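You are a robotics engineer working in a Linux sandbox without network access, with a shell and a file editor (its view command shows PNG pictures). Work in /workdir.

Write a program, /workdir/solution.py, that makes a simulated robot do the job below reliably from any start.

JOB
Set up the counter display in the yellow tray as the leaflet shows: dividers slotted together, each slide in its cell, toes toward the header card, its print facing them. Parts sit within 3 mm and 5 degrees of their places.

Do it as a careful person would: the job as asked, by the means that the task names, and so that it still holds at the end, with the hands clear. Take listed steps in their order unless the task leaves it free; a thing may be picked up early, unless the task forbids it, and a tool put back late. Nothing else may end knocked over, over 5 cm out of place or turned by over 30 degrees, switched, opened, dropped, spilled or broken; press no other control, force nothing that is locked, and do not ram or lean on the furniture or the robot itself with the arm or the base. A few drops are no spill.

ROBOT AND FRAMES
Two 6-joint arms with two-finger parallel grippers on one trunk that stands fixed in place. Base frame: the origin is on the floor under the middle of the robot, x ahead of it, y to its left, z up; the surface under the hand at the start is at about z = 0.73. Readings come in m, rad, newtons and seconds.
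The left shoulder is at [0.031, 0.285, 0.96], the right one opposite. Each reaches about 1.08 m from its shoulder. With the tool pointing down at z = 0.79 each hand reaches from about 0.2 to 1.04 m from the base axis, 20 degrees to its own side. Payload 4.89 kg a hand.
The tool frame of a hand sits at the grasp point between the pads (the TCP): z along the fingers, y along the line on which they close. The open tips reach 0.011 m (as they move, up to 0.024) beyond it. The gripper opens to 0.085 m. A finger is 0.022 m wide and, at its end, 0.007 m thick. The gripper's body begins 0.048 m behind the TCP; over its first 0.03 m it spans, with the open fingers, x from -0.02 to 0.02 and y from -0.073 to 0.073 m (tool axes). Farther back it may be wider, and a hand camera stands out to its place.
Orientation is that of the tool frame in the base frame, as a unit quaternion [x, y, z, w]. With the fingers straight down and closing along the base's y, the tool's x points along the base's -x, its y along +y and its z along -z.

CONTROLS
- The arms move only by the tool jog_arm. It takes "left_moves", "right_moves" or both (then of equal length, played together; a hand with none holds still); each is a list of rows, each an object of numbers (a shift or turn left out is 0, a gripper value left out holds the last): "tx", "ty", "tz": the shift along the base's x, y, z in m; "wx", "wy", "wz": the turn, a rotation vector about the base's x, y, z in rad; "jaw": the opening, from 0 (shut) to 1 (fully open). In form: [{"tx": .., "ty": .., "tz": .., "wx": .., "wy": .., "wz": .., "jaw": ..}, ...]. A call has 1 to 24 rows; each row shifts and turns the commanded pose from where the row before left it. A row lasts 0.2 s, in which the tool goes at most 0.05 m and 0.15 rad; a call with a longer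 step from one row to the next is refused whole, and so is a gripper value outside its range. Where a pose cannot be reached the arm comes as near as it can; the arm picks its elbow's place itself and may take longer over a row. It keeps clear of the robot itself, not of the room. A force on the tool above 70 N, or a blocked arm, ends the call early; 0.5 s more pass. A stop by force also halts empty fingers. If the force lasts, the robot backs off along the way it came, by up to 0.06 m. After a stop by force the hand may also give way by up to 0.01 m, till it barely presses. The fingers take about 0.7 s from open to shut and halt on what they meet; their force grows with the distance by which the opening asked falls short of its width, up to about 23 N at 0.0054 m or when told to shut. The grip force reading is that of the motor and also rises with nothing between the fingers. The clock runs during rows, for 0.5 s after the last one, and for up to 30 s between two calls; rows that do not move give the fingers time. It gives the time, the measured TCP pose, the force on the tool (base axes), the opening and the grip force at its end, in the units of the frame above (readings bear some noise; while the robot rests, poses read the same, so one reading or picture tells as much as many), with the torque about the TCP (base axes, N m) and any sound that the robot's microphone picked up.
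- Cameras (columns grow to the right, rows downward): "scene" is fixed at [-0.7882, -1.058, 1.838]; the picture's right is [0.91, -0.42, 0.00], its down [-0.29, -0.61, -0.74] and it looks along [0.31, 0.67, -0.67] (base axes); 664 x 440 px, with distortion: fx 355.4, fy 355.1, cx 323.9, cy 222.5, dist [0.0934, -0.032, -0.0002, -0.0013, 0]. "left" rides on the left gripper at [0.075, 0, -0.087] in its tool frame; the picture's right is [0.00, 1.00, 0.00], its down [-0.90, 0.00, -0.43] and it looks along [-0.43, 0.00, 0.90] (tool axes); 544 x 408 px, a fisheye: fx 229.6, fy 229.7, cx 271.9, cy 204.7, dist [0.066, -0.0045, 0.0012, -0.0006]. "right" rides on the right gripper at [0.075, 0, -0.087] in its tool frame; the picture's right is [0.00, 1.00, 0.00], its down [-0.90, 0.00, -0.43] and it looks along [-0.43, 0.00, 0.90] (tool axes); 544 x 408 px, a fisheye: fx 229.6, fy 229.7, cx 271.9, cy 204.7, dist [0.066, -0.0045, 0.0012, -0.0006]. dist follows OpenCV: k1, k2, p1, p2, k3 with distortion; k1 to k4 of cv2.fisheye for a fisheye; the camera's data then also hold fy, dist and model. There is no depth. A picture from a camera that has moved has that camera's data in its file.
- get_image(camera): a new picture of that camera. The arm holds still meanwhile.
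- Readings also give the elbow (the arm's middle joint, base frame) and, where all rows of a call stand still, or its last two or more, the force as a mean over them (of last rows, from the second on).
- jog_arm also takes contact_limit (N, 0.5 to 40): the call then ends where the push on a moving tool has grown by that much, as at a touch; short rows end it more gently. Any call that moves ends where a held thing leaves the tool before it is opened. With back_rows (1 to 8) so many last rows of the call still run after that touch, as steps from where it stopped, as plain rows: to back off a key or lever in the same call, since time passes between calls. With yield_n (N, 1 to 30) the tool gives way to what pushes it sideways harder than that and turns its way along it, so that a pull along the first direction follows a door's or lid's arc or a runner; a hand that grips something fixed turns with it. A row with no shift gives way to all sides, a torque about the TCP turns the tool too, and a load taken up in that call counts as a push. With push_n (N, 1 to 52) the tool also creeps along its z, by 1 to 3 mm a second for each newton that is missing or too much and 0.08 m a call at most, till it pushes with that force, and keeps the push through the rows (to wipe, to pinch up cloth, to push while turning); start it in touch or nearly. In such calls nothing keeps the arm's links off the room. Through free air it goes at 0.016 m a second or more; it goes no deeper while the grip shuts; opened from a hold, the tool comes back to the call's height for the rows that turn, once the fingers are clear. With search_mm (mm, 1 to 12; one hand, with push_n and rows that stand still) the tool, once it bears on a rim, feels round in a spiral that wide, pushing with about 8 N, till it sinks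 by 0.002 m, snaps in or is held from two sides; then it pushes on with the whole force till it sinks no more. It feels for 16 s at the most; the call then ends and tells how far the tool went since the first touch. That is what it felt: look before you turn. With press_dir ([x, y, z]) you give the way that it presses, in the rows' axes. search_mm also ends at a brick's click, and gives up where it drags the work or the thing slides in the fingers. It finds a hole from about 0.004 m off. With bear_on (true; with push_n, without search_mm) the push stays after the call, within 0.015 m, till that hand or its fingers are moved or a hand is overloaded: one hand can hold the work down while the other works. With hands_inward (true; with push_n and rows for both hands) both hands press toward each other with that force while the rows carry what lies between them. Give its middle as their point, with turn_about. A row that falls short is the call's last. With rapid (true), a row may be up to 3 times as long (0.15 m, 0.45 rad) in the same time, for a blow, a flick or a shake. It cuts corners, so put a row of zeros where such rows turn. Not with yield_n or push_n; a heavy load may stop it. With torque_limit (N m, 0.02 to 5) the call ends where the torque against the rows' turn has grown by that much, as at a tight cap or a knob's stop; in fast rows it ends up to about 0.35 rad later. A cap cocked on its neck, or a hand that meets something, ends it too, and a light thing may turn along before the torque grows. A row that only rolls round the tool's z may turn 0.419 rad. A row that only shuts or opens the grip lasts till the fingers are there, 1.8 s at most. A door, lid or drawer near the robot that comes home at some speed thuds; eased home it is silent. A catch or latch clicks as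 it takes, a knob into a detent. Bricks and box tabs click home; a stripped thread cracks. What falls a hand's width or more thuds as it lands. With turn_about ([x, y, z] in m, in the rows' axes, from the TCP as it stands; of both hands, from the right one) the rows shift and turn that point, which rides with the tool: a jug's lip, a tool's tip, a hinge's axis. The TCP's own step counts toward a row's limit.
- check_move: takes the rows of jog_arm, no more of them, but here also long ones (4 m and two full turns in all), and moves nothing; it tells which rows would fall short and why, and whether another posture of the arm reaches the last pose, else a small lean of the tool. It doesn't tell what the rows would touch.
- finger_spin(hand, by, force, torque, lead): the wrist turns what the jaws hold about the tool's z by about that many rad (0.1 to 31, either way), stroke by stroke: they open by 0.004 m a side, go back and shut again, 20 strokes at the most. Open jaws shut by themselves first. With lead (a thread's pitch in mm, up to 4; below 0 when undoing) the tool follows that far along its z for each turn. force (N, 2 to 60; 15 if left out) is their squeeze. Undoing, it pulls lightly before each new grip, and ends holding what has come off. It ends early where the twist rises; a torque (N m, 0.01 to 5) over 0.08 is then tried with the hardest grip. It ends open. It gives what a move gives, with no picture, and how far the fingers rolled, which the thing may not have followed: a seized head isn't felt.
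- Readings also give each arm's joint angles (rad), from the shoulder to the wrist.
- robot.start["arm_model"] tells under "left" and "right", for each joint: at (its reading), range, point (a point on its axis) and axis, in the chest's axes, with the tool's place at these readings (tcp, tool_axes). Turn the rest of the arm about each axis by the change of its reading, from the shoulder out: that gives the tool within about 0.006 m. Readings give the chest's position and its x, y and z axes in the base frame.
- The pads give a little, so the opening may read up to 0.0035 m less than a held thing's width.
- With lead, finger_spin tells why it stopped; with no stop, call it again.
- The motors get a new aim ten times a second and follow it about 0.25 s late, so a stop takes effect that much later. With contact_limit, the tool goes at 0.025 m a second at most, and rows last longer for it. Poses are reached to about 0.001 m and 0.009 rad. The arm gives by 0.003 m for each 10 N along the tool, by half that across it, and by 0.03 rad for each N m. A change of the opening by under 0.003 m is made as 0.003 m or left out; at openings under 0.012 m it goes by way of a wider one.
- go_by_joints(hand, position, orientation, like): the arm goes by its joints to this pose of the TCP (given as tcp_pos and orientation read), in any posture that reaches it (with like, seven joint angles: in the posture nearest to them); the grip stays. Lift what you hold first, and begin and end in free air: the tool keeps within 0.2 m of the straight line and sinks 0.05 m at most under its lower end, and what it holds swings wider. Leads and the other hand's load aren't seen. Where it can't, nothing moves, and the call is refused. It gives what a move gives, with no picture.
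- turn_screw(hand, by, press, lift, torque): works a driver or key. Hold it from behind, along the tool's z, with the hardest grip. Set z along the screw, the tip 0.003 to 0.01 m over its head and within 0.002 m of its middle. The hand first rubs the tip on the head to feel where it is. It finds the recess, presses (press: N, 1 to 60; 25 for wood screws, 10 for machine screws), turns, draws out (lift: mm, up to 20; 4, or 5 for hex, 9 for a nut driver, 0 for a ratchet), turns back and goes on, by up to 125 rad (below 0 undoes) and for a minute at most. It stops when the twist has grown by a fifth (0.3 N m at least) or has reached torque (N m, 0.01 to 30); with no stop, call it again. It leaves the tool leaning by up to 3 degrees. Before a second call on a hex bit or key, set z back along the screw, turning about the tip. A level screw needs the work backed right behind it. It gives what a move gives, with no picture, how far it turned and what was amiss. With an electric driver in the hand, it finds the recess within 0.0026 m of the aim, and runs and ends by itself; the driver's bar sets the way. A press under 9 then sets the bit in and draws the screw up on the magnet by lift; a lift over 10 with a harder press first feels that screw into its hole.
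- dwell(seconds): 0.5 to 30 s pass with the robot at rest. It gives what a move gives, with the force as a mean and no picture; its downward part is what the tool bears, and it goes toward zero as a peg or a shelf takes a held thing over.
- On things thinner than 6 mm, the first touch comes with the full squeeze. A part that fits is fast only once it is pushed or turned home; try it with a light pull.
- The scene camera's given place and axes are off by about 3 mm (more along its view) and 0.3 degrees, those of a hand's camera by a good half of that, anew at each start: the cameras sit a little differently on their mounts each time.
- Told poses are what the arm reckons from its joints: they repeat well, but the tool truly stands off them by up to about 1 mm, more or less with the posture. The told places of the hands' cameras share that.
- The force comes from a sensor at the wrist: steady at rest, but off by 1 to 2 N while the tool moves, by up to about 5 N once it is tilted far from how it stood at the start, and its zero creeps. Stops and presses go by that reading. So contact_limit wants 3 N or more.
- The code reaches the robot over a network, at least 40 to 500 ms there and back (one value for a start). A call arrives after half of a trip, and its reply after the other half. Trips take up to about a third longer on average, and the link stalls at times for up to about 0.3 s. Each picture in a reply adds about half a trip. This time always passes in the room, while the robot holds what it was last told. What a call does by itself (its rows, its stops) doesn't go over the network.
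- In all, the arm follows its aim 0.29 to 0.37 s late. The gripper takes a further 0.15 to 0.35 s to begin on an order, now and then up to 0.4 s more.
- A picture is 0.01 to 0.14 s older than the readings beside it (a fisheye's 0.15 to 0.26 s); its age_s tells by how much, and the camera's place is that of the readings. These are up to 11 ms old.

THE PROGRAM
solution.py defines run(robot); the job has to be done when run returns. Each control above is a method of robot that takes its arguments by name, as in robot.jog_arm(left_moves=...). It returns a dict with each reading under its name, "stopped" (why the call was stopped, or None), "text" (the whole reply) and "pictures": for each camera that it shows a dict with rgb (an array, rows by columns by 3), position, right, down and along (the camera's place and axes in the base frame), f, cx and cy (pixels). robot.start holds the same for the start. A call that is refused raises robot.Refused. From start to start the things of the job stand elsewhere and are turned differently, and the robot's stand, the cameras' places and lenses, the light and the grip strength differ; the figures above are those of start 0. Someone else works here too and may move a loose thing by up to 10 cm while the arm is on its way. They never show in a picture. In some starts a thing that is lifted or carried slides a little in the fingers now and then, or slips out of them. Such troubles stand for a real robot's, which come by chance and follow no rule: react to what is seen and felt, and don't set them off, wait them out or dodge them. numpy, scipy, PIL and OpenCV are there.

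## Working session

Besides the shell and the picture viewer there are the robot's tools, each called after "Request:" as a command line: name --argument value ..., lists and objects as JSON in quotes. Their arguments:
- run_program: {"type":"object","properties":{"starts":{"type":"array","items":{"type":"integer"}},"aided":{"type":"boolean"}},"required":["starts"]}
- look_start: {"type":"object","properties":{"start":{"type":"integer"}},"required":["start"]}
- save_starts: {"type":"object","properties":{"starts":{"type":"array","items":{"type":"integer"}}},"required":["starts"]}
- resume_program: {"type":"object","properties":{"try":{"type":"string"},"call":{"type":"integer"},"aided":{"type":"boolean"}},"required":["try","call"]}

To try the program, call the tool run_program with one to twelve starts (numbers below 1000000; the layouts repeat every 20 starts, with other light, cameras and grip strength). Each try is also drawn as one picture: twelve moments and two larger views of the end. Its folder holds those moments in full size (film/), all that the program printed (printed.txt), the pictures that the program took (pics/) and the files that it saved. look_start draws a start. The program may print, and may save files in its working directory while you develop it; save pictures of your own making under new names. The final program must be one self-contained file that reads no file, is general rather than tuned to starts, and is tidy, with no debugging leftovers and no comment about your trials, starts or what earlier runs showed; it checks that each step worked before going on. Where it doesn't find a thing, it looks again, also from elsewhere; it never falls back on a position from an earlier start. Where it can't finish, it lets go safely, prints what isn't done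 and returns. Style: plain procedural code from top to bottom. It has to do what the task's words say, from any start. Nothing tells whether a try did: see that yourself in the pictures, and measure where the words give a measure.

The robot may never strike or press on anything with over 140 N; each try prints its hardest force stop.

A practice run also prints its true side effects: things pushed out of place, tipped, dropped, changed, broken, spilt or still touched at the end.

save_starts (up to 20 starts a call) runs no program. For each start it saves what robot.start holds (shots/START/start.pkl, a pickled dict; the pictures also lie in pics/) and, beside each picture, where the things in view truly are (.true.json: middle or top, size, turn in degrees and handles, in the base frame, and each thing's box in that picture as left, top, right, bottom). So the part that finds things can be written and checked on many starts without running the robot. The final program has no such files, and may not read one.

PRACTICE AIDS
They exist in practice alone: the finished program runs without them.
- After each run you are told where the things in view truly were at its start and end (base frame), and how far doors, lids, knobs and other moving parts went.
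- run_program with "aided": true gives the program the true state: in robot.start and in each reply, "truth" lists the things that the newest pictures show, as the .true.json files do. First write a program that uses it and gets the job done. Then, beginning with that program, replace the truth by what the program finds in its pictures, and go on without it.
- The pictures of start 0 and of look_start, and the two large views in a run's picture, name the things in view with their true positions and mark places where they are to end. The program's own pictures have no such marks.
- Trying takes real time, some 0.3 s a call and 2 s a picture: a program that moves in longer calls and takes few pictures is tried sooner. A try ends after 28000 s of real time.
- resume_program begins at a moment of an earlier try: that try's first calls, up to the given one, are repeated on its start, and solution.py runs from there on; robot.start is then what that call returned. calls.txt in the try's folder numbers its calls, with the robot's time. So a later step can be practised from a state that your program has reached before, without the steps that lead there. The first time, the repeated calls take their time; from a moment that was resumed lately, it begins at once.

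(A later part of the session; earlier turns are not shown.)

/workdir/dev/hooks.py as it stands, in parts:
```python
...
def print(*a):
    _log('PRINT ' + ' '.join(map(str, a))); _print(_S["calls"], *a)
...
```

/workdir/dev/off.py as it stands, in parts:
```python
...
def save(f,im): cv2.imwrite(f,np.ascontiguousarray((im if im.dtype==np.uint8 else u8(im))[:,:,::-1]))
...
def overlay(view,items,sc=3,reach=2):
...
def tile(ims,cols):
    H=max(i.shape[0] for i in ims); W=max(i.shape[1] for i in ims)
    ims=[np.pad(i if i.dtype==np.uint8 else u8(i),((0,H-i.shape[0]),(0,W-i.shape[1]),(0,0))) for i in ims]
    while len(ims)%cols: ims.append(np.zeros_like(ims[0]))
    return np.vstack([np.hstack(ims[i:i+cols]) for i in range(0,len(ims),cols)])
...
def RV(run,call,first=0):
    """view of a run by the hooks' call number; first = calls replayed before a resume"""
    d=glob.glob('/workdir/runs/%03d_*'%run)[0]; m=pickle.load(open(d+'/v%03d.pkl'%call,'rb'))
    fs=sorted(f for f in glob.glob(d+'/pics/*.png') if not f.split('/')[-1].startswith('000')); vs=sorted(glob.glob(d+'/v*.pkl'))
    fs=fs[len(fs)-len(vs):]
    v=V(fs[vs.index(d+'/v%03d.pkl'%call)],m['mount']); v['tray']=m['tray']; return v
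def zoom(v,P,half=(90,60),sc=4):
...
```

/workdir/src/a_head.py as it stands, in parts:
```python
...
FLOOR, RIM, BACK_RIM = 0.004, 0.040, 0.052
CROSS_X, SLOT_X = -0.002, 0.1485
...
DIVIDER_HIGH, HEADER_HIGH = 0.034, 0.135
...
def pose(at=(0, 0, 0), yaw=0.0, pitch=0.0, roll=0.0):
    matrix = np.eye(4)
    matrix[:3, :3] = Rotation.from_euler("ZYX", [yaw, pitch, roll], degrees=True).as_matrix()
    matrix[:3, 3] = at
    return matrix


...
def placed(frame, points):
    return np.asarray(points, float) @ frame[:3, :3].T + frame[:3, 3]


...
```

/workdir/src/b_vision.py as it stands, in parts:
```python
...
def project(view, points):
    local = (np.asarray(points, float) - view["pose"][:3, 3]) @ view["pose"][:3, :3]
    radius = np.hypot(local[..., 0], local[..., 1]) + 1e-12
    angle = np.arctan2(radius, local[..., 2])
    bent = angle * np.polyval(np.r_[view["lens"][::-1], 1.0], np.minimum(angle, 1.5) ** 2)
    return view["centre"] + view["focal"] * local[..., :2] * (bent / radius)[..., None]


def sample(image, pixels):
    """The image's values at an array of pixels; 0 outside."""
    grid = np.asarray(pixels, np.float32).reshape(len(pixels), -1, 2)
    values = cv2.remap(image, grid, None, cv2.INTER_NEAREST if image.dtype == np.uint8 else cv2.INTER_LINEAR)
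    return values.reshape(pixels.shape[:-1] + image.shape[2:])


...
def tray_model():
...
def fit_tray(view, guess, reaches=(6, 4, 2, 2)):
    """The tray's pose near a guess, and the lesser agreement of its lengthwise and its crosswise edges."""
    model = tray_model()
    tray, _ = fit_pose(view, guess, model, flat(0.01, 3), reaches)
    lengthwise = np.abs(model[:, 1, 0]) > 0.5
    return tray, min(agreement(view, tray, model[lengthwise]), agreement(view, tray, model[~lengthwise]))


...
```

Request:
run_program --starts '[13,17,9]' --aided true

```text
start 13: the program ran to its end; ended at 582 s after 254 calls; force stops 0; side effects: show pink l on the floor; picture: runs/011_start13/film.png
truly, at the start (base frame, m): display tray middle [0.833, 0.092, 0.756], turned 89.0 degrees; three-slot divider middle [0.822, 0.356, 0.755], turned 4.0 degrees; one-slot divider middle [0.82, 0.394, 0.755], turned 4.0 degrees; one-slot divider middle [0.824, 0.318, 0.755], turned 4.0 degrees; one-slot divider middle [0.827, 0.28, 0.755], turned 4.0 degrees; header card middle [0.817, 0.429, 0.805], turned 4.0 degrees; blue slide middle [0.894, -0.189, 0.752], turned -91.0 degrees; blue slide middle [0.685, -0.278, 0.752], turned -93.0 degrees; pink slide middle [0.89, -0.364, 0.752], turned -96.0 degrees; pink slide middle [0.689, -0.103, 0.752], turned -84.0 degrees; orange slide middle [0.707, -0.38, 0.752], turned -59.0 degrees; orange slide middle [0.863, -0.115, 0.752], turned -94.0 degrees; green slide middle [0.684, -0.187, 0.752], turned -98.0 degrees; green slide middle [0.838, -0.273, 0.752], turned -94.0 degrees; card stand middle [0.822, 0.356, 0.741], turned -86.0 degrees; yellow sole layer middle [0.705, 0.644, 0.745], turned -90.0 degrees
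truly, at the end (base frame, m): display tray middle [0.715, 0.115, 0.756], turned 85.0 degrees; three-slot divider middle [0.717, 0.115, 0.751], turned -95.0 degrees; one-slot divider middle [0.71, 0.048, 0.751], turned -5.0 degrees; one-slot divider middle [0.717, 0.115, 0.751], turned -5.0 degrees; one-slot divider middle [0.723, 0.182, 0.751], turned -5.0 degrees; header card middle [0.818, 0.428, 0.805], turned 3.0 degrees; blue slide middle [0.636, 0.016, 0.756], turned 83.0 degrees; blue slide middle [0.64, 0.087, 0.756], turned 85.0 degrees; pink slide middle [0.451, -0.432, 0.022], turned 163.0 degrees; pink slide middle [0.621, 0.146, 0.781], turned 135.0 degrees; orange slide middle [0.707, -0.38, 0.752], turned -59.0 degrees; orange slide middle [0.863, -0.115, 0.752], turned -94.0 degrees; green slide middle [0.684, -0.187, 0.752], turned -98.0 degrees; green slide middle [0.838, -0.273, 0.752], turned -94.0 degrees; yellow sole layer middle [0.705, 0.644, 0.745], turned -90.0 degrees
185 Trying again: the right hand did not get to its place (stopped in row 21 (right hand): the held thing left the tool; the commanded pose is now the measured one).
202 Trying again: the tray is not where it was.
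218 Trying again: no pink slide was found.
235 Trying again: no pink slide was found.
252 Stopped: no pink slide was found. Not done: a slide (pink), a slide (pink), a slide (orange), a slide (orange), a slide (green), a slide (green), the header card, putting the tray back, the last check.
254 END real 750 s, sim 582 s, calls 254, looks 71

start 17: the program ran to its end; ended at 164 s after 63 calls; force stops 0; side effects: none; picture: runs/011_start17/film.png
truly, at the start (base frame, m): display tray middle [0.84, 0.006, 0.756], turned -89.0 degrees; three-slot divider middle [0.77, 0.31, 0.755], turned -18.0 degrees; one-slot divider middle [0.781, 0.346, 0.755], turned -18.0 degrees; one-slot divider middle [0.758, 0.274, 0.755], turned -18.0 degrees; one-slot divider middle [0.747, 0.238, 0.755], turned -18.0 degrees; header card middle [0.792, 0.38, 0.805], turned -18.0 degrees; blue slide middle [0.92, -0.295, 0.752], turned -92.0 degrees; blue slide middle [0.717, -0.379, 0.752], turned -93.0 degrees; pink slide middle [0.966, -0.482, 0.752], turned -91.0 degrees; pink slide middle [0.701, -0.203, 0.752], turned -92.0 degrees; orange slide middle [0.72, -0.464, 0.752], turned -91.0 degrees; orange slide middle [0.934, -0.217, 0.752], turned -88.0 degrees; green slide middle [0.7, -0.296, 0.752], turned -95.0 degrees; green slide middle [0.892, -0.375, 0.752], turned -91.0 degrees; card stand middle [0.77, 0.31, 0.741], turned -108.0 degrees
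truly, at the end (base frame, m): display tray middle [0.765, 0.004, 0.756], turned -90.0 degrees; three-slot divider middle [0.762, 0.004, 0.751], turned -89.0 degrees; one-slot divider middle [0.782, 0.346, 0.755], turned -18.0 degrees; one-slot divider middle [0.759, 0.273, 0.755], turned -18.0 degrees; one-slot divider middle [0.747, 0.237, 0.755], turned -18.0 degrees; header card middle [0.792, 0.377, 0.805], turned -18.0 degrees; blue slide middle [0.92, -0.295, 0.752], turned -92.0 degrees; blue slide middle [0.717, -0.379, 0.752], turned -93.0 degrees; pink slide middle [0.966, -0.482, 0.752], turned -91.0 degrees; pink slide middle [0.701, -0.203, 0.752], turned -92.0 degrees; orange slide middle [0.72, -0.464, 0.752], turned -91.0 degrees; orange slide middle [0.934, -0.217, 0.752], turned -88.0 degrees; green slide middle [0.7, -0.296, 0.752], turned -95.0 degrees; green slide middle [0.892, -0.375, 0.752], turned -91.0 degrees; yellow sole layer middle [0.705, 0.544, 0.745], turned -90.0 degrees; black sole layer middle [0.705, 0.632, 0.745], turned -90.0 degrees
51 Trying again: the card is not seated.
61 Trying again: the left hand did not get to its place (out of reach).
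62 Stopped: the left hand did not get to its place (out of reach). Not done: the cross divider, a long divider, a long divider, a long divider, a slide (blue), a slide (blue), a slide (pink), a slide (pink), a slide (orange), a slide (orange), a slide (green), a slide (green), the header card, putting the tray back, the last check.
63 END real 206 s, sim 164 s, calls 63, looks 20

start 9: the program ran to its end; ended at 137 s after 56 calls; force stops 0; side effects: none; picture: runs/011_start9/film.png
truly, at the start (base frame, m): display tray middle [0.705, -0.006, 0.756], turned -93.0 degrees; three-slot divider middle [0.768, 0.305, 0.755], turned -12.0 degrees; one-slot divider middle [0.776, 0.342, 0.755], turned -12.0 degrees; one-slot divider middle [0.76, 0.268, 0.755], turned -12.0 degrees; one-slot divider middle [0.752, 0.23, 0.755], turned -12.0 degrees; header card middle [0.783, 0.376, 0.805], turned -12.0 degrees; blue slide middle [0.777, -0.291, 0.752], turned -97.0 degrees; blue slide middle [0.639, -0.385, 0.752], turned -77.0 degrees; pink slide middle [0.778, -0.503, 0.752], turned 86.0 degrees; pink slide middle [0.615, -0.203, 0.752], turned -90.0 degrees; orange slide middle [0.571, -0.487, 0.752], turned 106.0 degrees; orange slide middle [0.77, -0.208, 0.752], turned -87.0 degrees; green slide middle [0.621, -0.298, 0.752], turned -89.0 degrees; green slide middle [0.891, -0.414, 0.752], turned 102.0 degrees; card stand middle [0.768, 0.305, 0.741], turned -102.0 degrees; yellow sole layer middle [0.605, 0.544, 0.745], turned -90.0 degrees
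truly, at the end (base frame, m): display tray middle [0.706, -0.008, 0.756], turned -93.0 degrees; three-slot divider middle [0.704, -0.007, 0.751], turned -93.0 degrees; one-slot divider middle [0.777, 0.342, 0.755], turned -12.0 degrees; one-slot divider middle [0.761, 0.267, 0.755], turned -12.0 degrees; one-slot divider middle [0.753, 0.23, 0.755], turned -12.0 degrees; header card middle [0.784, 0.374, 0.805], turned -12.0 degrees; blue slide middle [0.777, -0.291, 0.752], turned -97.0 degrees; blue slide middle [0.639, -0.385, 0.752], turned -77.0 degrees; pink slide middle [0.778, -0.503, 0.752], turned 86.0 degrees; pink slide middle [0.615, -0.203, 0.752], turned -90.0 degrees; orange slide middle [0.571, -0.487, 0.752], turned 106.0 degrees; orange slide middle [0.77, -0.208, 0.752], turned -87.0 degrees; green slide middle [0.621, -0.298, 0.752], turned -89.0 degrees; green slide middle [0.891, -0.414, 0.752], turned 102.0 degrees; yellow sole layer middle [0.605, 0.544, 0.745], turned -90.0 degrees; black sole layer middle [0.605, 0.632, 0.745], turned -90.0 degrees
44 Trying again: the card is not seated.
54 Trying again: the left hand did not get to its place (out of reach).
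55 Stopped: the left hand did not get to its place (out of reach). Not done: the cross divider, a long divider, a long divider, a long divider, a slide (blue), a slide (blue), a slide (pink), a slide (pink), a slide (orange), a slide (orange), a slide (green), a slide (green), the header card, putting the tray back, the last check.
56 END real 163 s, sim 137 s, calls 56, looks 18
```

```bash
cd /workdir; sed -n '/=== 3/,$p' runs/011_start9/log.txt | cut -c1-190 | head -60; echo; sed -n '/=== 9/,/=== 10/p' runs/011_start13/log.txt | cut -c1-220 | head -60
```

```text
 20   50 === 3 set_divider ('cross', 0)
 22   58 travel<find_stand: l [745.7 261.1 966.6] h87.2 F[-0.6, 0.8, -0.4] w85.1 g0.0 
 23   58 find_stand<set_divider: LOOK left orange [0.785, 0.544, 0.745] y-90 t0
 23   58 find_stand<set_divider: found [766.9 305.5 730.0] y-11.6 p0.0 r0.0
 24   65 travel<take_card: l [766.4 306.2 921.0] h-11.4 F[-0.5, 0.4, -0.2] w16.0 g0.1 
 25   65 take_card<set_divider: LOOK left 
 25   65 see_stand<take_card: fit [767.3 305.2 730.0] y-11.6 p0.0 r0.0 sh0.98
 26   67 take_card<set_divider: l [767.7 305.2 816.4] h-11.4 F[0.0, 0.8, -0.4] w16.0 g0.1 
 27   67 take_card<set_divider: LOOK left 
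 27   67 see_stand<take_card: fit [767.8 305.1 730.0] y-11.6 p0.0 r0.0 sh0.79
 28   69 take_card<set_divider: l [767.9 304.9 807.5] h-11.9 F[0.7, 1.2, 0.4] w16.0 g0.0 
 29   71 feel<take_card: l [767.5 304.9 776.8] h-11.4 F[0.4, 1.0, -0.3] w16.0 g0.1 
 30   73 set_jaws<take_card: l [767.4 304.7 776.9] h-11.5 F[0.1, 0.5, 0.3] w3.2 g17.6 
 31   75 take_card<set_divider: l [768.2 305.8 836.3] h-11.5 F[0.3, 0.3, 0.1] w2.9 g17.7 
 33   82 insert_card<set_divider: l [702.2 -5.5 831.5] h-92.6 F[0.2, 0.2, 0.5] w2.9 g17.7 
 34   82 insert_card<set_divider: LOOK left three-s[0.703, -0.005, 0.81] y-93 t0
 34   82 see_tray<insert_card: tray [705.0 -5.5 730.0] y-2.7 p0.0 r0.0 sh1.00
 35   86 travel<watch_from: r [535.9 2.1 927.8] h-2.2 F[0.7, 0.7, -0.6] w85.1 g0.2 
 36   86 see_card<insert_card: LOOK right 
 36   86 see_card<insert_card: tray [704.6 -6.0 730.0] y-2.8 p0.0 r0.0 sh0.73
 36   86 see_card<insert_card: fit [702.0 -4.6 793.2] y-92.7 p-0.0 r0.0 sh0.95 intray [-2.7 1.3 63.2] y-89.9 p-0.0 r0.0
 37   88 insert_card<set_divider: l [703.3 -6.5 824.8] h-92.6 F[0.1, 0.7, 0.4] w2.9 g17.4 
 38   89 lower_cross<insert_card: l [702.9 -8.2 825.4] h-92.7 F[0.1, 0.9, 0.3] w2.9 g17.8 
 39   91 lower_cross<insert_card: l [702.5 -8.2 806.4] h-92.7 F[-0.2, 0.9, 0.0] w2.9 g17.7 
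 40   94 lower_cross<insert_card: l [702.8 -8.0 796.3] h-92.8 F[0.6, 0.0, 0.1] w2.9 g17.7 
 41   97 feel<lower_cross: l [702.6 -7.9 782.5] h-92.8 F[-0.2, 1.0, 0.1] w2.9 g17.9 
 42   98 set_jaws<insert_card: l [702.6 -7.9 782.5] h-92.8 F[-0.2, 0.9, 0.0] w14.1 g0.0 
 43  100 insert_card<set_divider: l [702.6 -8.0 833.3] h-92.8 F[-0.1, 0.4, -0.2] w14.1 g0.0 
 44  100 insert_card<set_divider: LOOK right three-s[0.704, -0.007, 0.751] y-93 t0
 44  100 insert_card<set_divider: tray [704.6 -7.6 730.0] y-2.8 p0.0 r0.0 sh0.80
 44  100 insert_card<set_divider: SEATED False
 44  100 PRINT Trying again: the card is not seated.
 45  104 travel<park: r [449.0 -449.9 999.6] h-0.2 F[0.2, 0.1, -0.2] w85.1 g0.1 
 46  109 travel<park: l [449.5 449.5 999.7] h-0.1 F[-0.1, -0.2, 0.1] w14.1 g0.0 
 47  114 travel<find_tray: l [675.6 50.0 1042.9] h-0.1 F[0.3, 0.8, -0.1] w84.8 g0.1 
 48  114 find_tray<start_afresh: LOOK left 
 48  114 find_tray<start_afresh: found [704.6 -6.9 730.0] y-2.6 p0.0 r0.0
 49  119 travel<park: l [449.8 449.4 1000.2] h-0.1 F[0.0, 0.8, -0.3] w84.8 g0.0 
 50  123 travel<find_stand: l [746.4 258.6 965.9] h87.4 F[-0.5, 1.3, 0.1] w84.8 g0.1 
 51  123 find_stand<set_divider: LOOK left 
 51  123 find_stand<set_divider: found [767.1 305.6 730.0] y-11.6 p0.0 r0.0
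 52  130 travel<take_card: l [648.6 369.1 920.3] h-11.2 F[0.6, 1.4, 0.4] w15.7 g0.0 
 53  130 take_card<set_divider: LOOK left 
 53  130 see_stand<take_card: fit [767.5 305.6 730.0] y-11.5 p0.0 r0.0 sh0.99
 54  132 take_card<set_divider: l [649.5 369.9 843.9] h-11.1 F[-7.6, 0.7, 51.7] w16.3 g2.9 
 54  132 MOVE FAILED left [649.5 369.9 843.9] h-11.1 wanted [649.7 368.5 820.0] h-11.5 slack 0.444 time: 132.3 left_tcp_pos: [0.6495, 0.3699, 0.8439] left_orientation: [0.101, 0.961, 0.005, 
 54  132 PRINT Trying again: the left hand did not get to its place (out of reach).
 55  135 travel<park: l [450.6 448.6 975.2] h1.1 F[-0.1, 0.5, -0.2] w15.7 g0.0 
 55  135 MOVE FAILED left [450.6 448.6 975.2] h1.1 wanted [450.0 450.0 1000.0] h-0.0 slack 0.427 time: 135.3 left_tcp_pos: [0.4506, 0.4486, 0.9752] left_orientation: [-0.009, 0.999, -0.032, 
 55  135 PRINT Stopped: the left hand did not get to its place (out of reach). Not done: the cross divider, a long divider, a long divider, a long divider, a slide (blue), a slide (blue), a 
 56  137 travel<park: l [449.8 450.3 999.9] h0.3 F[-0.2, 0.9, 0.3] w15.7 g0.1 
 56  137 PRINT END real 163 s, sim 137 s, calls 56, looks 18

176  370 === 9 set_slide ('pink',)
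177  374 travel<find_slide: r [842.9 -420.2 931.8] h-91.2 F[0.1, 0.2, 0.0] w85.3 g0.1 
178  374 find_slide<set_slide: LOOK right 
178  374 find_slide<set_slide: pink [688.9 -102.0 730.0] y6.2 p0.0 r0.0
180  382 travel<look_down_on: r [686.8 -70.9 811.0] h96.1 F[0.2, -0.6, 0.5] w85.3 g0.1 
181  382 look_down_on<read_slide: LOOK right 
181  382 read_slide<set_slide: fit [688.8 -102.9 730.0] y6.4 p0.0 r0.0 sh0.92 intray [56.0 196.5 0.0] y-172.4 p0.0 r0.0
181  382 read_slide<set_slide: WORD L0.30 R0.74
182  384 take_slide<set_slide: r [701.4 -97.5 804.8] h96.6 F[0.4, -0.5, 0.5] w65.9 g0.0 
183  387 feel<take_slide: r [702.3 -98.2 773.2] h96.1 F[0.6, -1.1, 0.6] w65.9 g0.2 
184  389 set_jaws<take_slide: r [702.7 -97.9 774.6] h96.2 F[0.6, -0.9, 2.0] w36.7 g6.4 
185  394 travel<set_slide: r [680.9 69.9 838.7] h-12.5 F[0.0, -0.1, -0.7] w33.1 g0.1 STOP stopped in row 21 (right hand): the held thing left the tool; the commanded pose is now the measured one
185  394 MOVE FAILED right [680.9 69.9 838.7] h-12.5 wanted [666.1 191.3 839.3] h-91.2 slack 0.131 time: 394.0 left_tcp_pos: [0.4497, 0.4497, 1.0004] left_orientation: [-0.003, 1.0, -0.001, 0.0] left_contact_force: [-1.5
185  394 PRINT Trying again: the right hand did not get to its place (stopped in row 21 (right hand): the held thing left the tool; the commanded pose is now the measured one).
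186  399 travel<park: r [449.3 -450.7 999.3] h-0.1 F[0.5, 0.4, 0.3] w33.1 g0.2 
187  404 travel<find_tray: l [675.1 50.1 1042.6] h0.2 F[-2.4, 0.3, -0.9] w85.0 g0.1 
188  404 find_tray<start_afresh: LOOK left blue sl[0.677, -0.012, 0.756] y87 t0 pink sl[0.668, 0.063, 0.796] y170 t20
188  404 find_tray<start_afresh: found [747.8 90.1 730.0] y178.8 p0.0 r0.0
189  408 travel<park: l [449.5 449.8 1000.4] h-0.3 F[-1.8, -0.5, -0.2] w85.0 g0.1 
190  414 travel<find_slide: r [841.9 -423.4 932.1] h-91.1 F[0.3, -0.5, 0.4] w85.3 g0.0 
191  414 find_slide<set_slide: LOOK right 
191  414 find_slide<set_slide: pink 
193  423 travel<find_slide: r [838.4 -89.9 932.0] h89.0 F[0.2, -1.2, 0.5] w85.3 g0.0 
194  423 find_slide<set_slide: LOOK right 
194  423 find_slide<set_slide: pink [889.7 -364.0 730.0] y-6.2 p0.0 r0.0
195  426 travel<look_down_on: r [892.8 -333.5 809.1] h83.8 F[0.8, -0.9, 0.6] w85.3 g0.0 
196  426 look_down_on<read_slide: LOOK right 
196  426 read_slide<set_slide: fit [889.9 -363.9 730.0] y-6.8 p0.0 r0.0 sh0.92 intray [-150.8 453.1 0.0] y174.5 p0.0 r0.0
196  426 read_slide<set_slide: WORD L0.87 R0.51
197  428 take_slide<set_slide: r [904.2 -361.3 805.7] h83.4 F[0.3, -0.7, 0.5] w65.9 g0.2 
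198  431 feel<take_slide: r [904.1 -362.3 773.3] h82.8 F[0.5, -0.9, 0.8] w65.9 g0.0 
199  433 set_jaws<take_slide: r [904.3 -361.8 774.4] h82.8 F[0.0, -0.6, 3.6] w36.7 g6.2 
201  441 travel<set_slide: r [664.1 121.2 838.9] h-91.0 F[1.3, -0.6, 1.5] w36.4 g5.5 
202  441 see_slide<set_slide: LOOK right display[0.715, 0.115, 0.756] y85 t0 three-s[0.716, 0.115, 0.751] y-95 t0 one-slo[0.71, 0.048, 0.751] y-5 t0 one-slo[0.716, 0.115, 0.751] y-5 t1 one-slo[0.723, 0.182, 0.751] y-5 t0
202  441 see_tray<see_slide: tray [751.4 95.2 730.0] y178.6 p0.0 r0.0 sh0.07
202  441 PRINT Trying again: the tray is not where it was.
203  446 travel<park: r [449.4 -449.1 999.3] h0.1 F[0.4, 0.3, -0.2] w36.0 g4.9 
204  450 travel<find_tray: l [674.7 50.4 1042.4] h0.3 F[-2.2, 0.9, -0.6] w85.0 g0.0 
205  450 find_tray<start_afresh: LOOK left pink sl[0.456, -0.435, 0.978] y179 t26 pink sl[0.621, 0.146, 0.781] y135 t32
205  450 find_tray<start_afresh: found [714.0 113.1 730.0] y174.7 p0.0 r0.0
206  455 travel<park: l [451.1 450.0 1000.9] h-0.3 F[-2.2, -0.8, -0.4] w85.0 g0.0 
207  461 SOUND heard: thud
207  461 travel<find_slide: r [771.5 -406.5 933.9] h-95.2 F[0.4, 0.0, 0.3] w85.3 g0.0 
208  461 find_slide<set_slide: LOOK right pink sl[0.451, -0.432, 0.022] y163 t0
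208  461 find_slide<set_slide: pink 
210  469 travel<find_slide: r [817.0 -66.7 933.4] h84.7 F[-0.1, -1.4, 0.9] w85.3 g0.1 
211  469 find_slide<set_slide: LOOK right 
211  469 find_slide<set_slide: pink 
213  478 travel<find_slide: r [690.4 -528.9 934.1] h-95.2 F[0.9, 0.4, 0.4] w85.3 g0.1 
214  478 find_slide<set_slide: LOOK right 
214  478 find_slide<set_slide: pink 
215  482 travel<find_slide: r [781.6 -84.7 932.4] h-95.3 F[0.8, -0.2, 0.0] w85.3 g0.0 
216  482 find_slide<set_slide: LOOK right 
216  482 find_slide<set_slide: pink 
217  485 travel<find_slide: r [781.6 191.4 932.5] h-95.4 F[0.5, -0.1, 0.0] w85.3 g0.0 
218  485 find_slide<set_slide: LOOK right 
218  485 find_slide<set_slide: pink 
218  485 PRINT Trying again: no pink slide was found.
220  492 travel<park: r [449.6 -450.0 1000.5] h-0.0 F[0.1, -0.1, 0.4] w85.3 g0.0 
221  496 travel<find_tray: l [675.1 50.0 1042.7] h0.2 F[-2.1, -0.4, -0.6] w85.0 g0.1 
```

View /workdir/runs/011_start13/film.png

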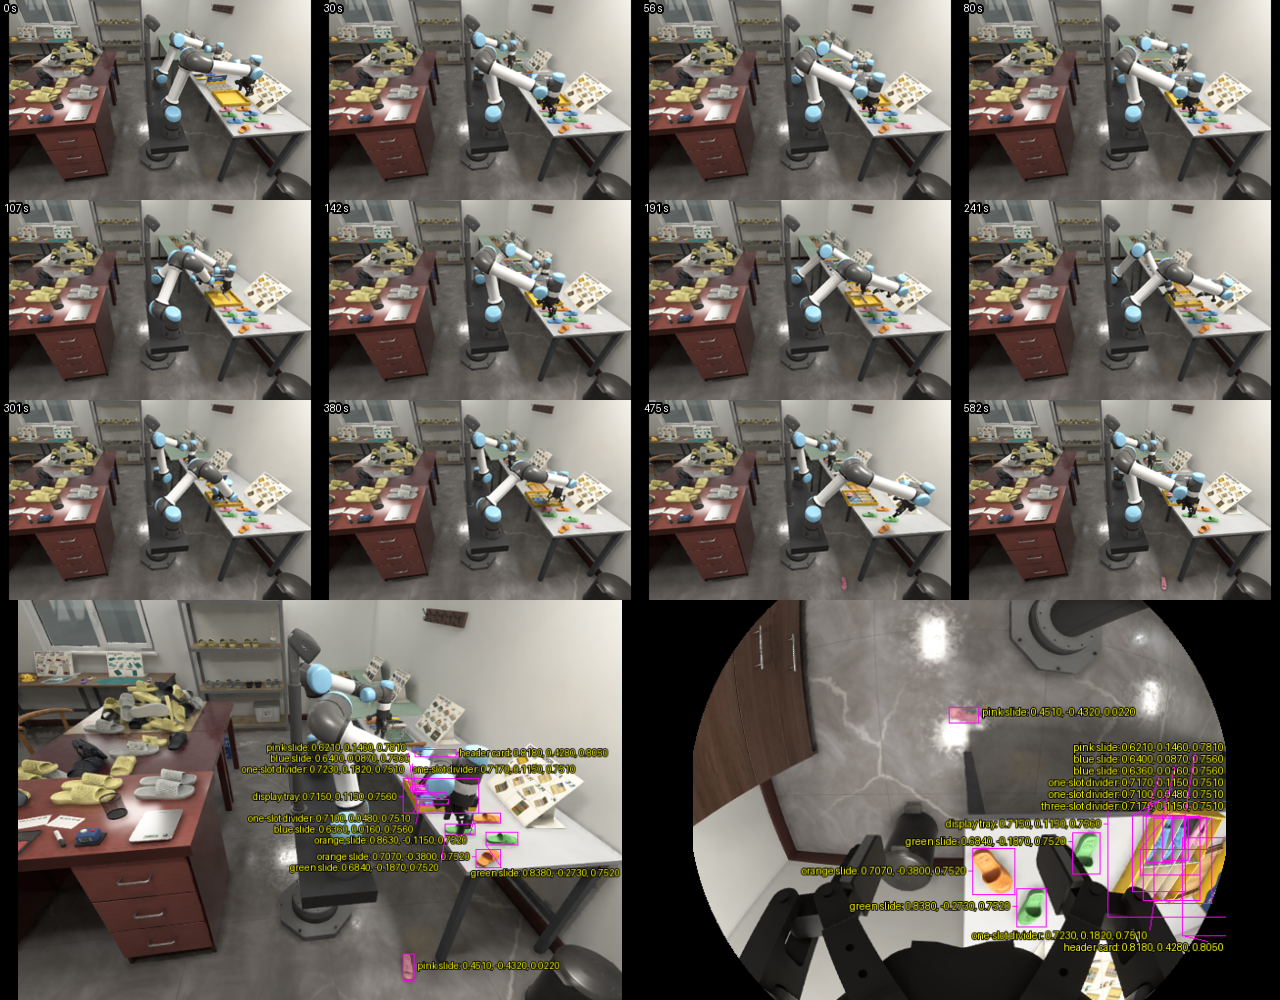

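```bash
cd /workdir && python3 - <<'E'
s=open('dev/off.py').read()
s=s.replace("d=glob.glob('/workdir/runs/%03d_*'%run)[0]","d=glob.glob('/workdir/runs/%03d_*'%run if isinstance(run,int) else '/workdir/runs/%03d_start%d'%run)[0]").replace("v['tray']=m['tray']; return v","v['tray']=m['tray']; v['at']=m.get('at'); return v")
open('dev/off.py','w').write(s)
E
cat > /tmp/t.py <<'E'
exec(open('/workdir/dev/off.py').read())
ims=[]
for r,c in (((11,9),44),((11,17),51)):
    v=RV(r,c); t,sh=fit_tray(v,v['tray']); place=t@pose((CROSS_X,0,FLOOR),-90)
    lifts = np.arange(-20, 21) * 0.0005
    for side in (1, -1):
        spots = [[(side * x, 0, DIVIDER_HIGH + lift) for x in np.linspace(0.02, 0.11, 30)] for lift in lifts]
        white = np.median(sample(v["rgb"], project(v, placed(place, spots)))[..., 2], axis=1)
        print(np.round(white[::2],2))
    ims.append(overlay(v,[(t,tray_model())],2)[:600])
save('/tmp/w.png',tile(ims,2))
E
python3 /tmp/t.py; grep -E "SEATED|===|STOP|PRINT|fit_|see_card|settle" runs/011_start13/log.txt | cut -c1-170 | head -48
```

```text
[0.51 0.52 0.52 0.53 0.52 0.53 0.53 0.56 0.68 0.76 0.8  0.75 0.59 0.46 0.39 0.34 0.33 0.32 0.32 0.32 0.32]
[0.51 0.52 0.52 0.52 0.53 0.53 0.53 0.54 0.56 0.57 0.57 0.56 0.5  0.43 0.36 0.32 0.3  0.3  0.3  0.3  0.3 ]
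[0.49 0.49 0.49 0.49 0.49 0.5  0.52 0.58 0.66 0.75 0.8  0.75 0.62 0.51 0.44 0.41 0.4  0.4  0.4  0.4  0.4 ]
[0.45 0.45 0.46 0.46 0.46 0.47 0.46 0.46 0.47 0.48 0.49 0.49 0.46 0.4  0.35 0.34 0.33 0.33 0.33 0.33 0.33]
  0    0 === 0 calibrate ('right',)
 11   24 === 1 calibrate ('left',)
 21   50 === 2 draw_tray_near ()
 30   75 === 3 set_divider ('cross', 0)
 45  107 see_card<insert_card: LOOK right 
 45  107 see_card<insert_card: tray [747.2 93.5 730.0] y178.9 p0.0 r0.0 sh0.73
 45  107 see_card<insert_card: fit [749.2 91.0 792.0] y-91.1 p0.0 r0.1 sh0.98 intray [-2.1 2.5 62.0] y90.0 p0.0 r0.1
 53  122 insert_card<set_divider: SEATED True
 54  126 === 4 set_divider ('long', -0.067)
 66  151 see_card<insert_card: LOOK right 
 66  151 see_card<insert_card: tray [747.4 93.2 730.0] y178.9 p0.0 r0.0 sh0.47
 66  151 see_card<insert_card: fit [752.5 160.2 792.0] y-0.7 p-0.6 r-0.2 sh0.98 intray [-3.8 -67.1 62.0] y-179.6 p-0.6 r-0.2
 74  164 insert_card<set_divider: SEATED True
 75  170 === 5 set_divider ('long', 0)
 87  191 see_card<insert_card: LOOK right 
 87  191 see_card<insert_card: tray [747.4 93.2 730.0] y178.8 p0.0 r0.0 sh0.62
 87  191 see_card<insert_card: fit [750.0 92.6 792.5] y-1.1 p-0.0 r-0.0 sh0.85 intray [-2.6 0.5 62.5] y-179.9 p-0.0 r0.0
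 95  205 insert_card<set_divider: SEATED True
 96  210 === 6 set_divider ('long', 0.067)
108  234 see_card<insert_card: LOOK right 
108  234 see_card<insert_card: tray [748.6 91.5 730.0] y178.5 p0.0 r0.0 sh0.67
108  234 see_card<insert_card: fit [746.4 25.3 792.7] y-1.3 p0.1 r-0.3 sh0.85 intray [0.5 66.2 62.7] y-179.8 p0.1 r-0.3
116  247 insert_card<set_divider: SEATED True
117  252 === 7 set_slide ('blue',)
137  297 look_down_on<settle_slide: LOOK right 
137  297 see_tray<settle_slide: tray [749.5 92.1 730.0] y178.9 p0.0 r0.0 sh1.00
137  297 settle_slide<set_slide: fit [676.2 59.2 734.0] y179.1 p0.0 r0.0 sh0.91 intray [72.7 34.3 4.0] y0.2 p0.0 r0.0
138  298 take_slide<settle_slide: r [661.7 56.0 809.4] h-91.4 F[0.4, -0.6, 0.2] w65.9 g0.1 
145  310 lay_slide<settle_slide: r [662.1 56.5 812.5] h-90.8 F[0.2, -0.2, 0.2] w61.9 g0.0 
147  312 look_down_on<settle_slide: LOOK right 
147  312 see_tray<settle_slide: tray [749.2 92.1 730.0] y178.8 p0.0 r0.0 sh1.00
147  312 settle_slide<set_slide: fit [675.9 60.1 734.0] y179.5 p0.0 r0.0 sh0.93 intray [72.6 33.4 4.0] y0.6 p0.0 r0.0
147  312 === 8 set_slide ('blue',)
166  354 look_down_on<settle_slide: LOOK right blue sl[0.674, -0.008, 0.756] y89 t0
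166  354 see_tray<settle_slide: tray [749.2 92.3 730.0] y178.8 p0.0 r0.0 sh0.98
166  354 settle_slide<set_slide: fit [673.6 -7.7 734.0] y179.1 p0.0 r0.0 sh0.97 intray [73.5 101.6 4.0] y0.3 p0.0 r0.0
167  355 take_slide<settle_slide: r [660.1 -11.4 809.4] h-91.2 F[0.8, -0.4, 0.3] w66.2 g0.0 
172  364 feel<lay_slide: r [662.8 -10.3 777.5] h-90.0 F[0.4, 0.4, 0.3] w36.4 g5.1 STOP stopped in row 5 (right hand): the force on the tool changed by as much as was aske
174  368 lay_slide<settle_slide: r [662.7 -10.3 812.9] h-90.0 F[0.7, -0.3, -0.5] w61.9 g0.1 
176  370 look_down_on<settle_slide: LOOK right 
176  370 see_tray<settle_slide: tray [749.0 92.3 730.0] y178.8 p0.0 r0.0 sh0.98
176  370 settle_slide<set_slide: fit [675.8 -7.4 734.0] y179.5 p0.0 r0.0 sh0.94 intray [71.0 101.3 4.0] y0.8 p0.0 r0.0
176  370 === 9 set_slide ('pink',)
185  394 travel<set_slide: r [680.9 69.9 838.7] h-12.5 F[0.0, -0.1, -0.7] w33.1 g0.1 STOP stopped in row 21 (right hand): the held thing left the tool; the commanded pose
185  394 PRINT Trying again: the right hand did not get to its place (stopped in row 21 (right hand): the held thing left the tool; the commanded pose is now the measured
202  441 PRINT Trying again: the tray is not where it was.
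218  485 PRINT Trying again: no pink slide was found.
235  530 PRINT Trying again: no pink slide was found.
```

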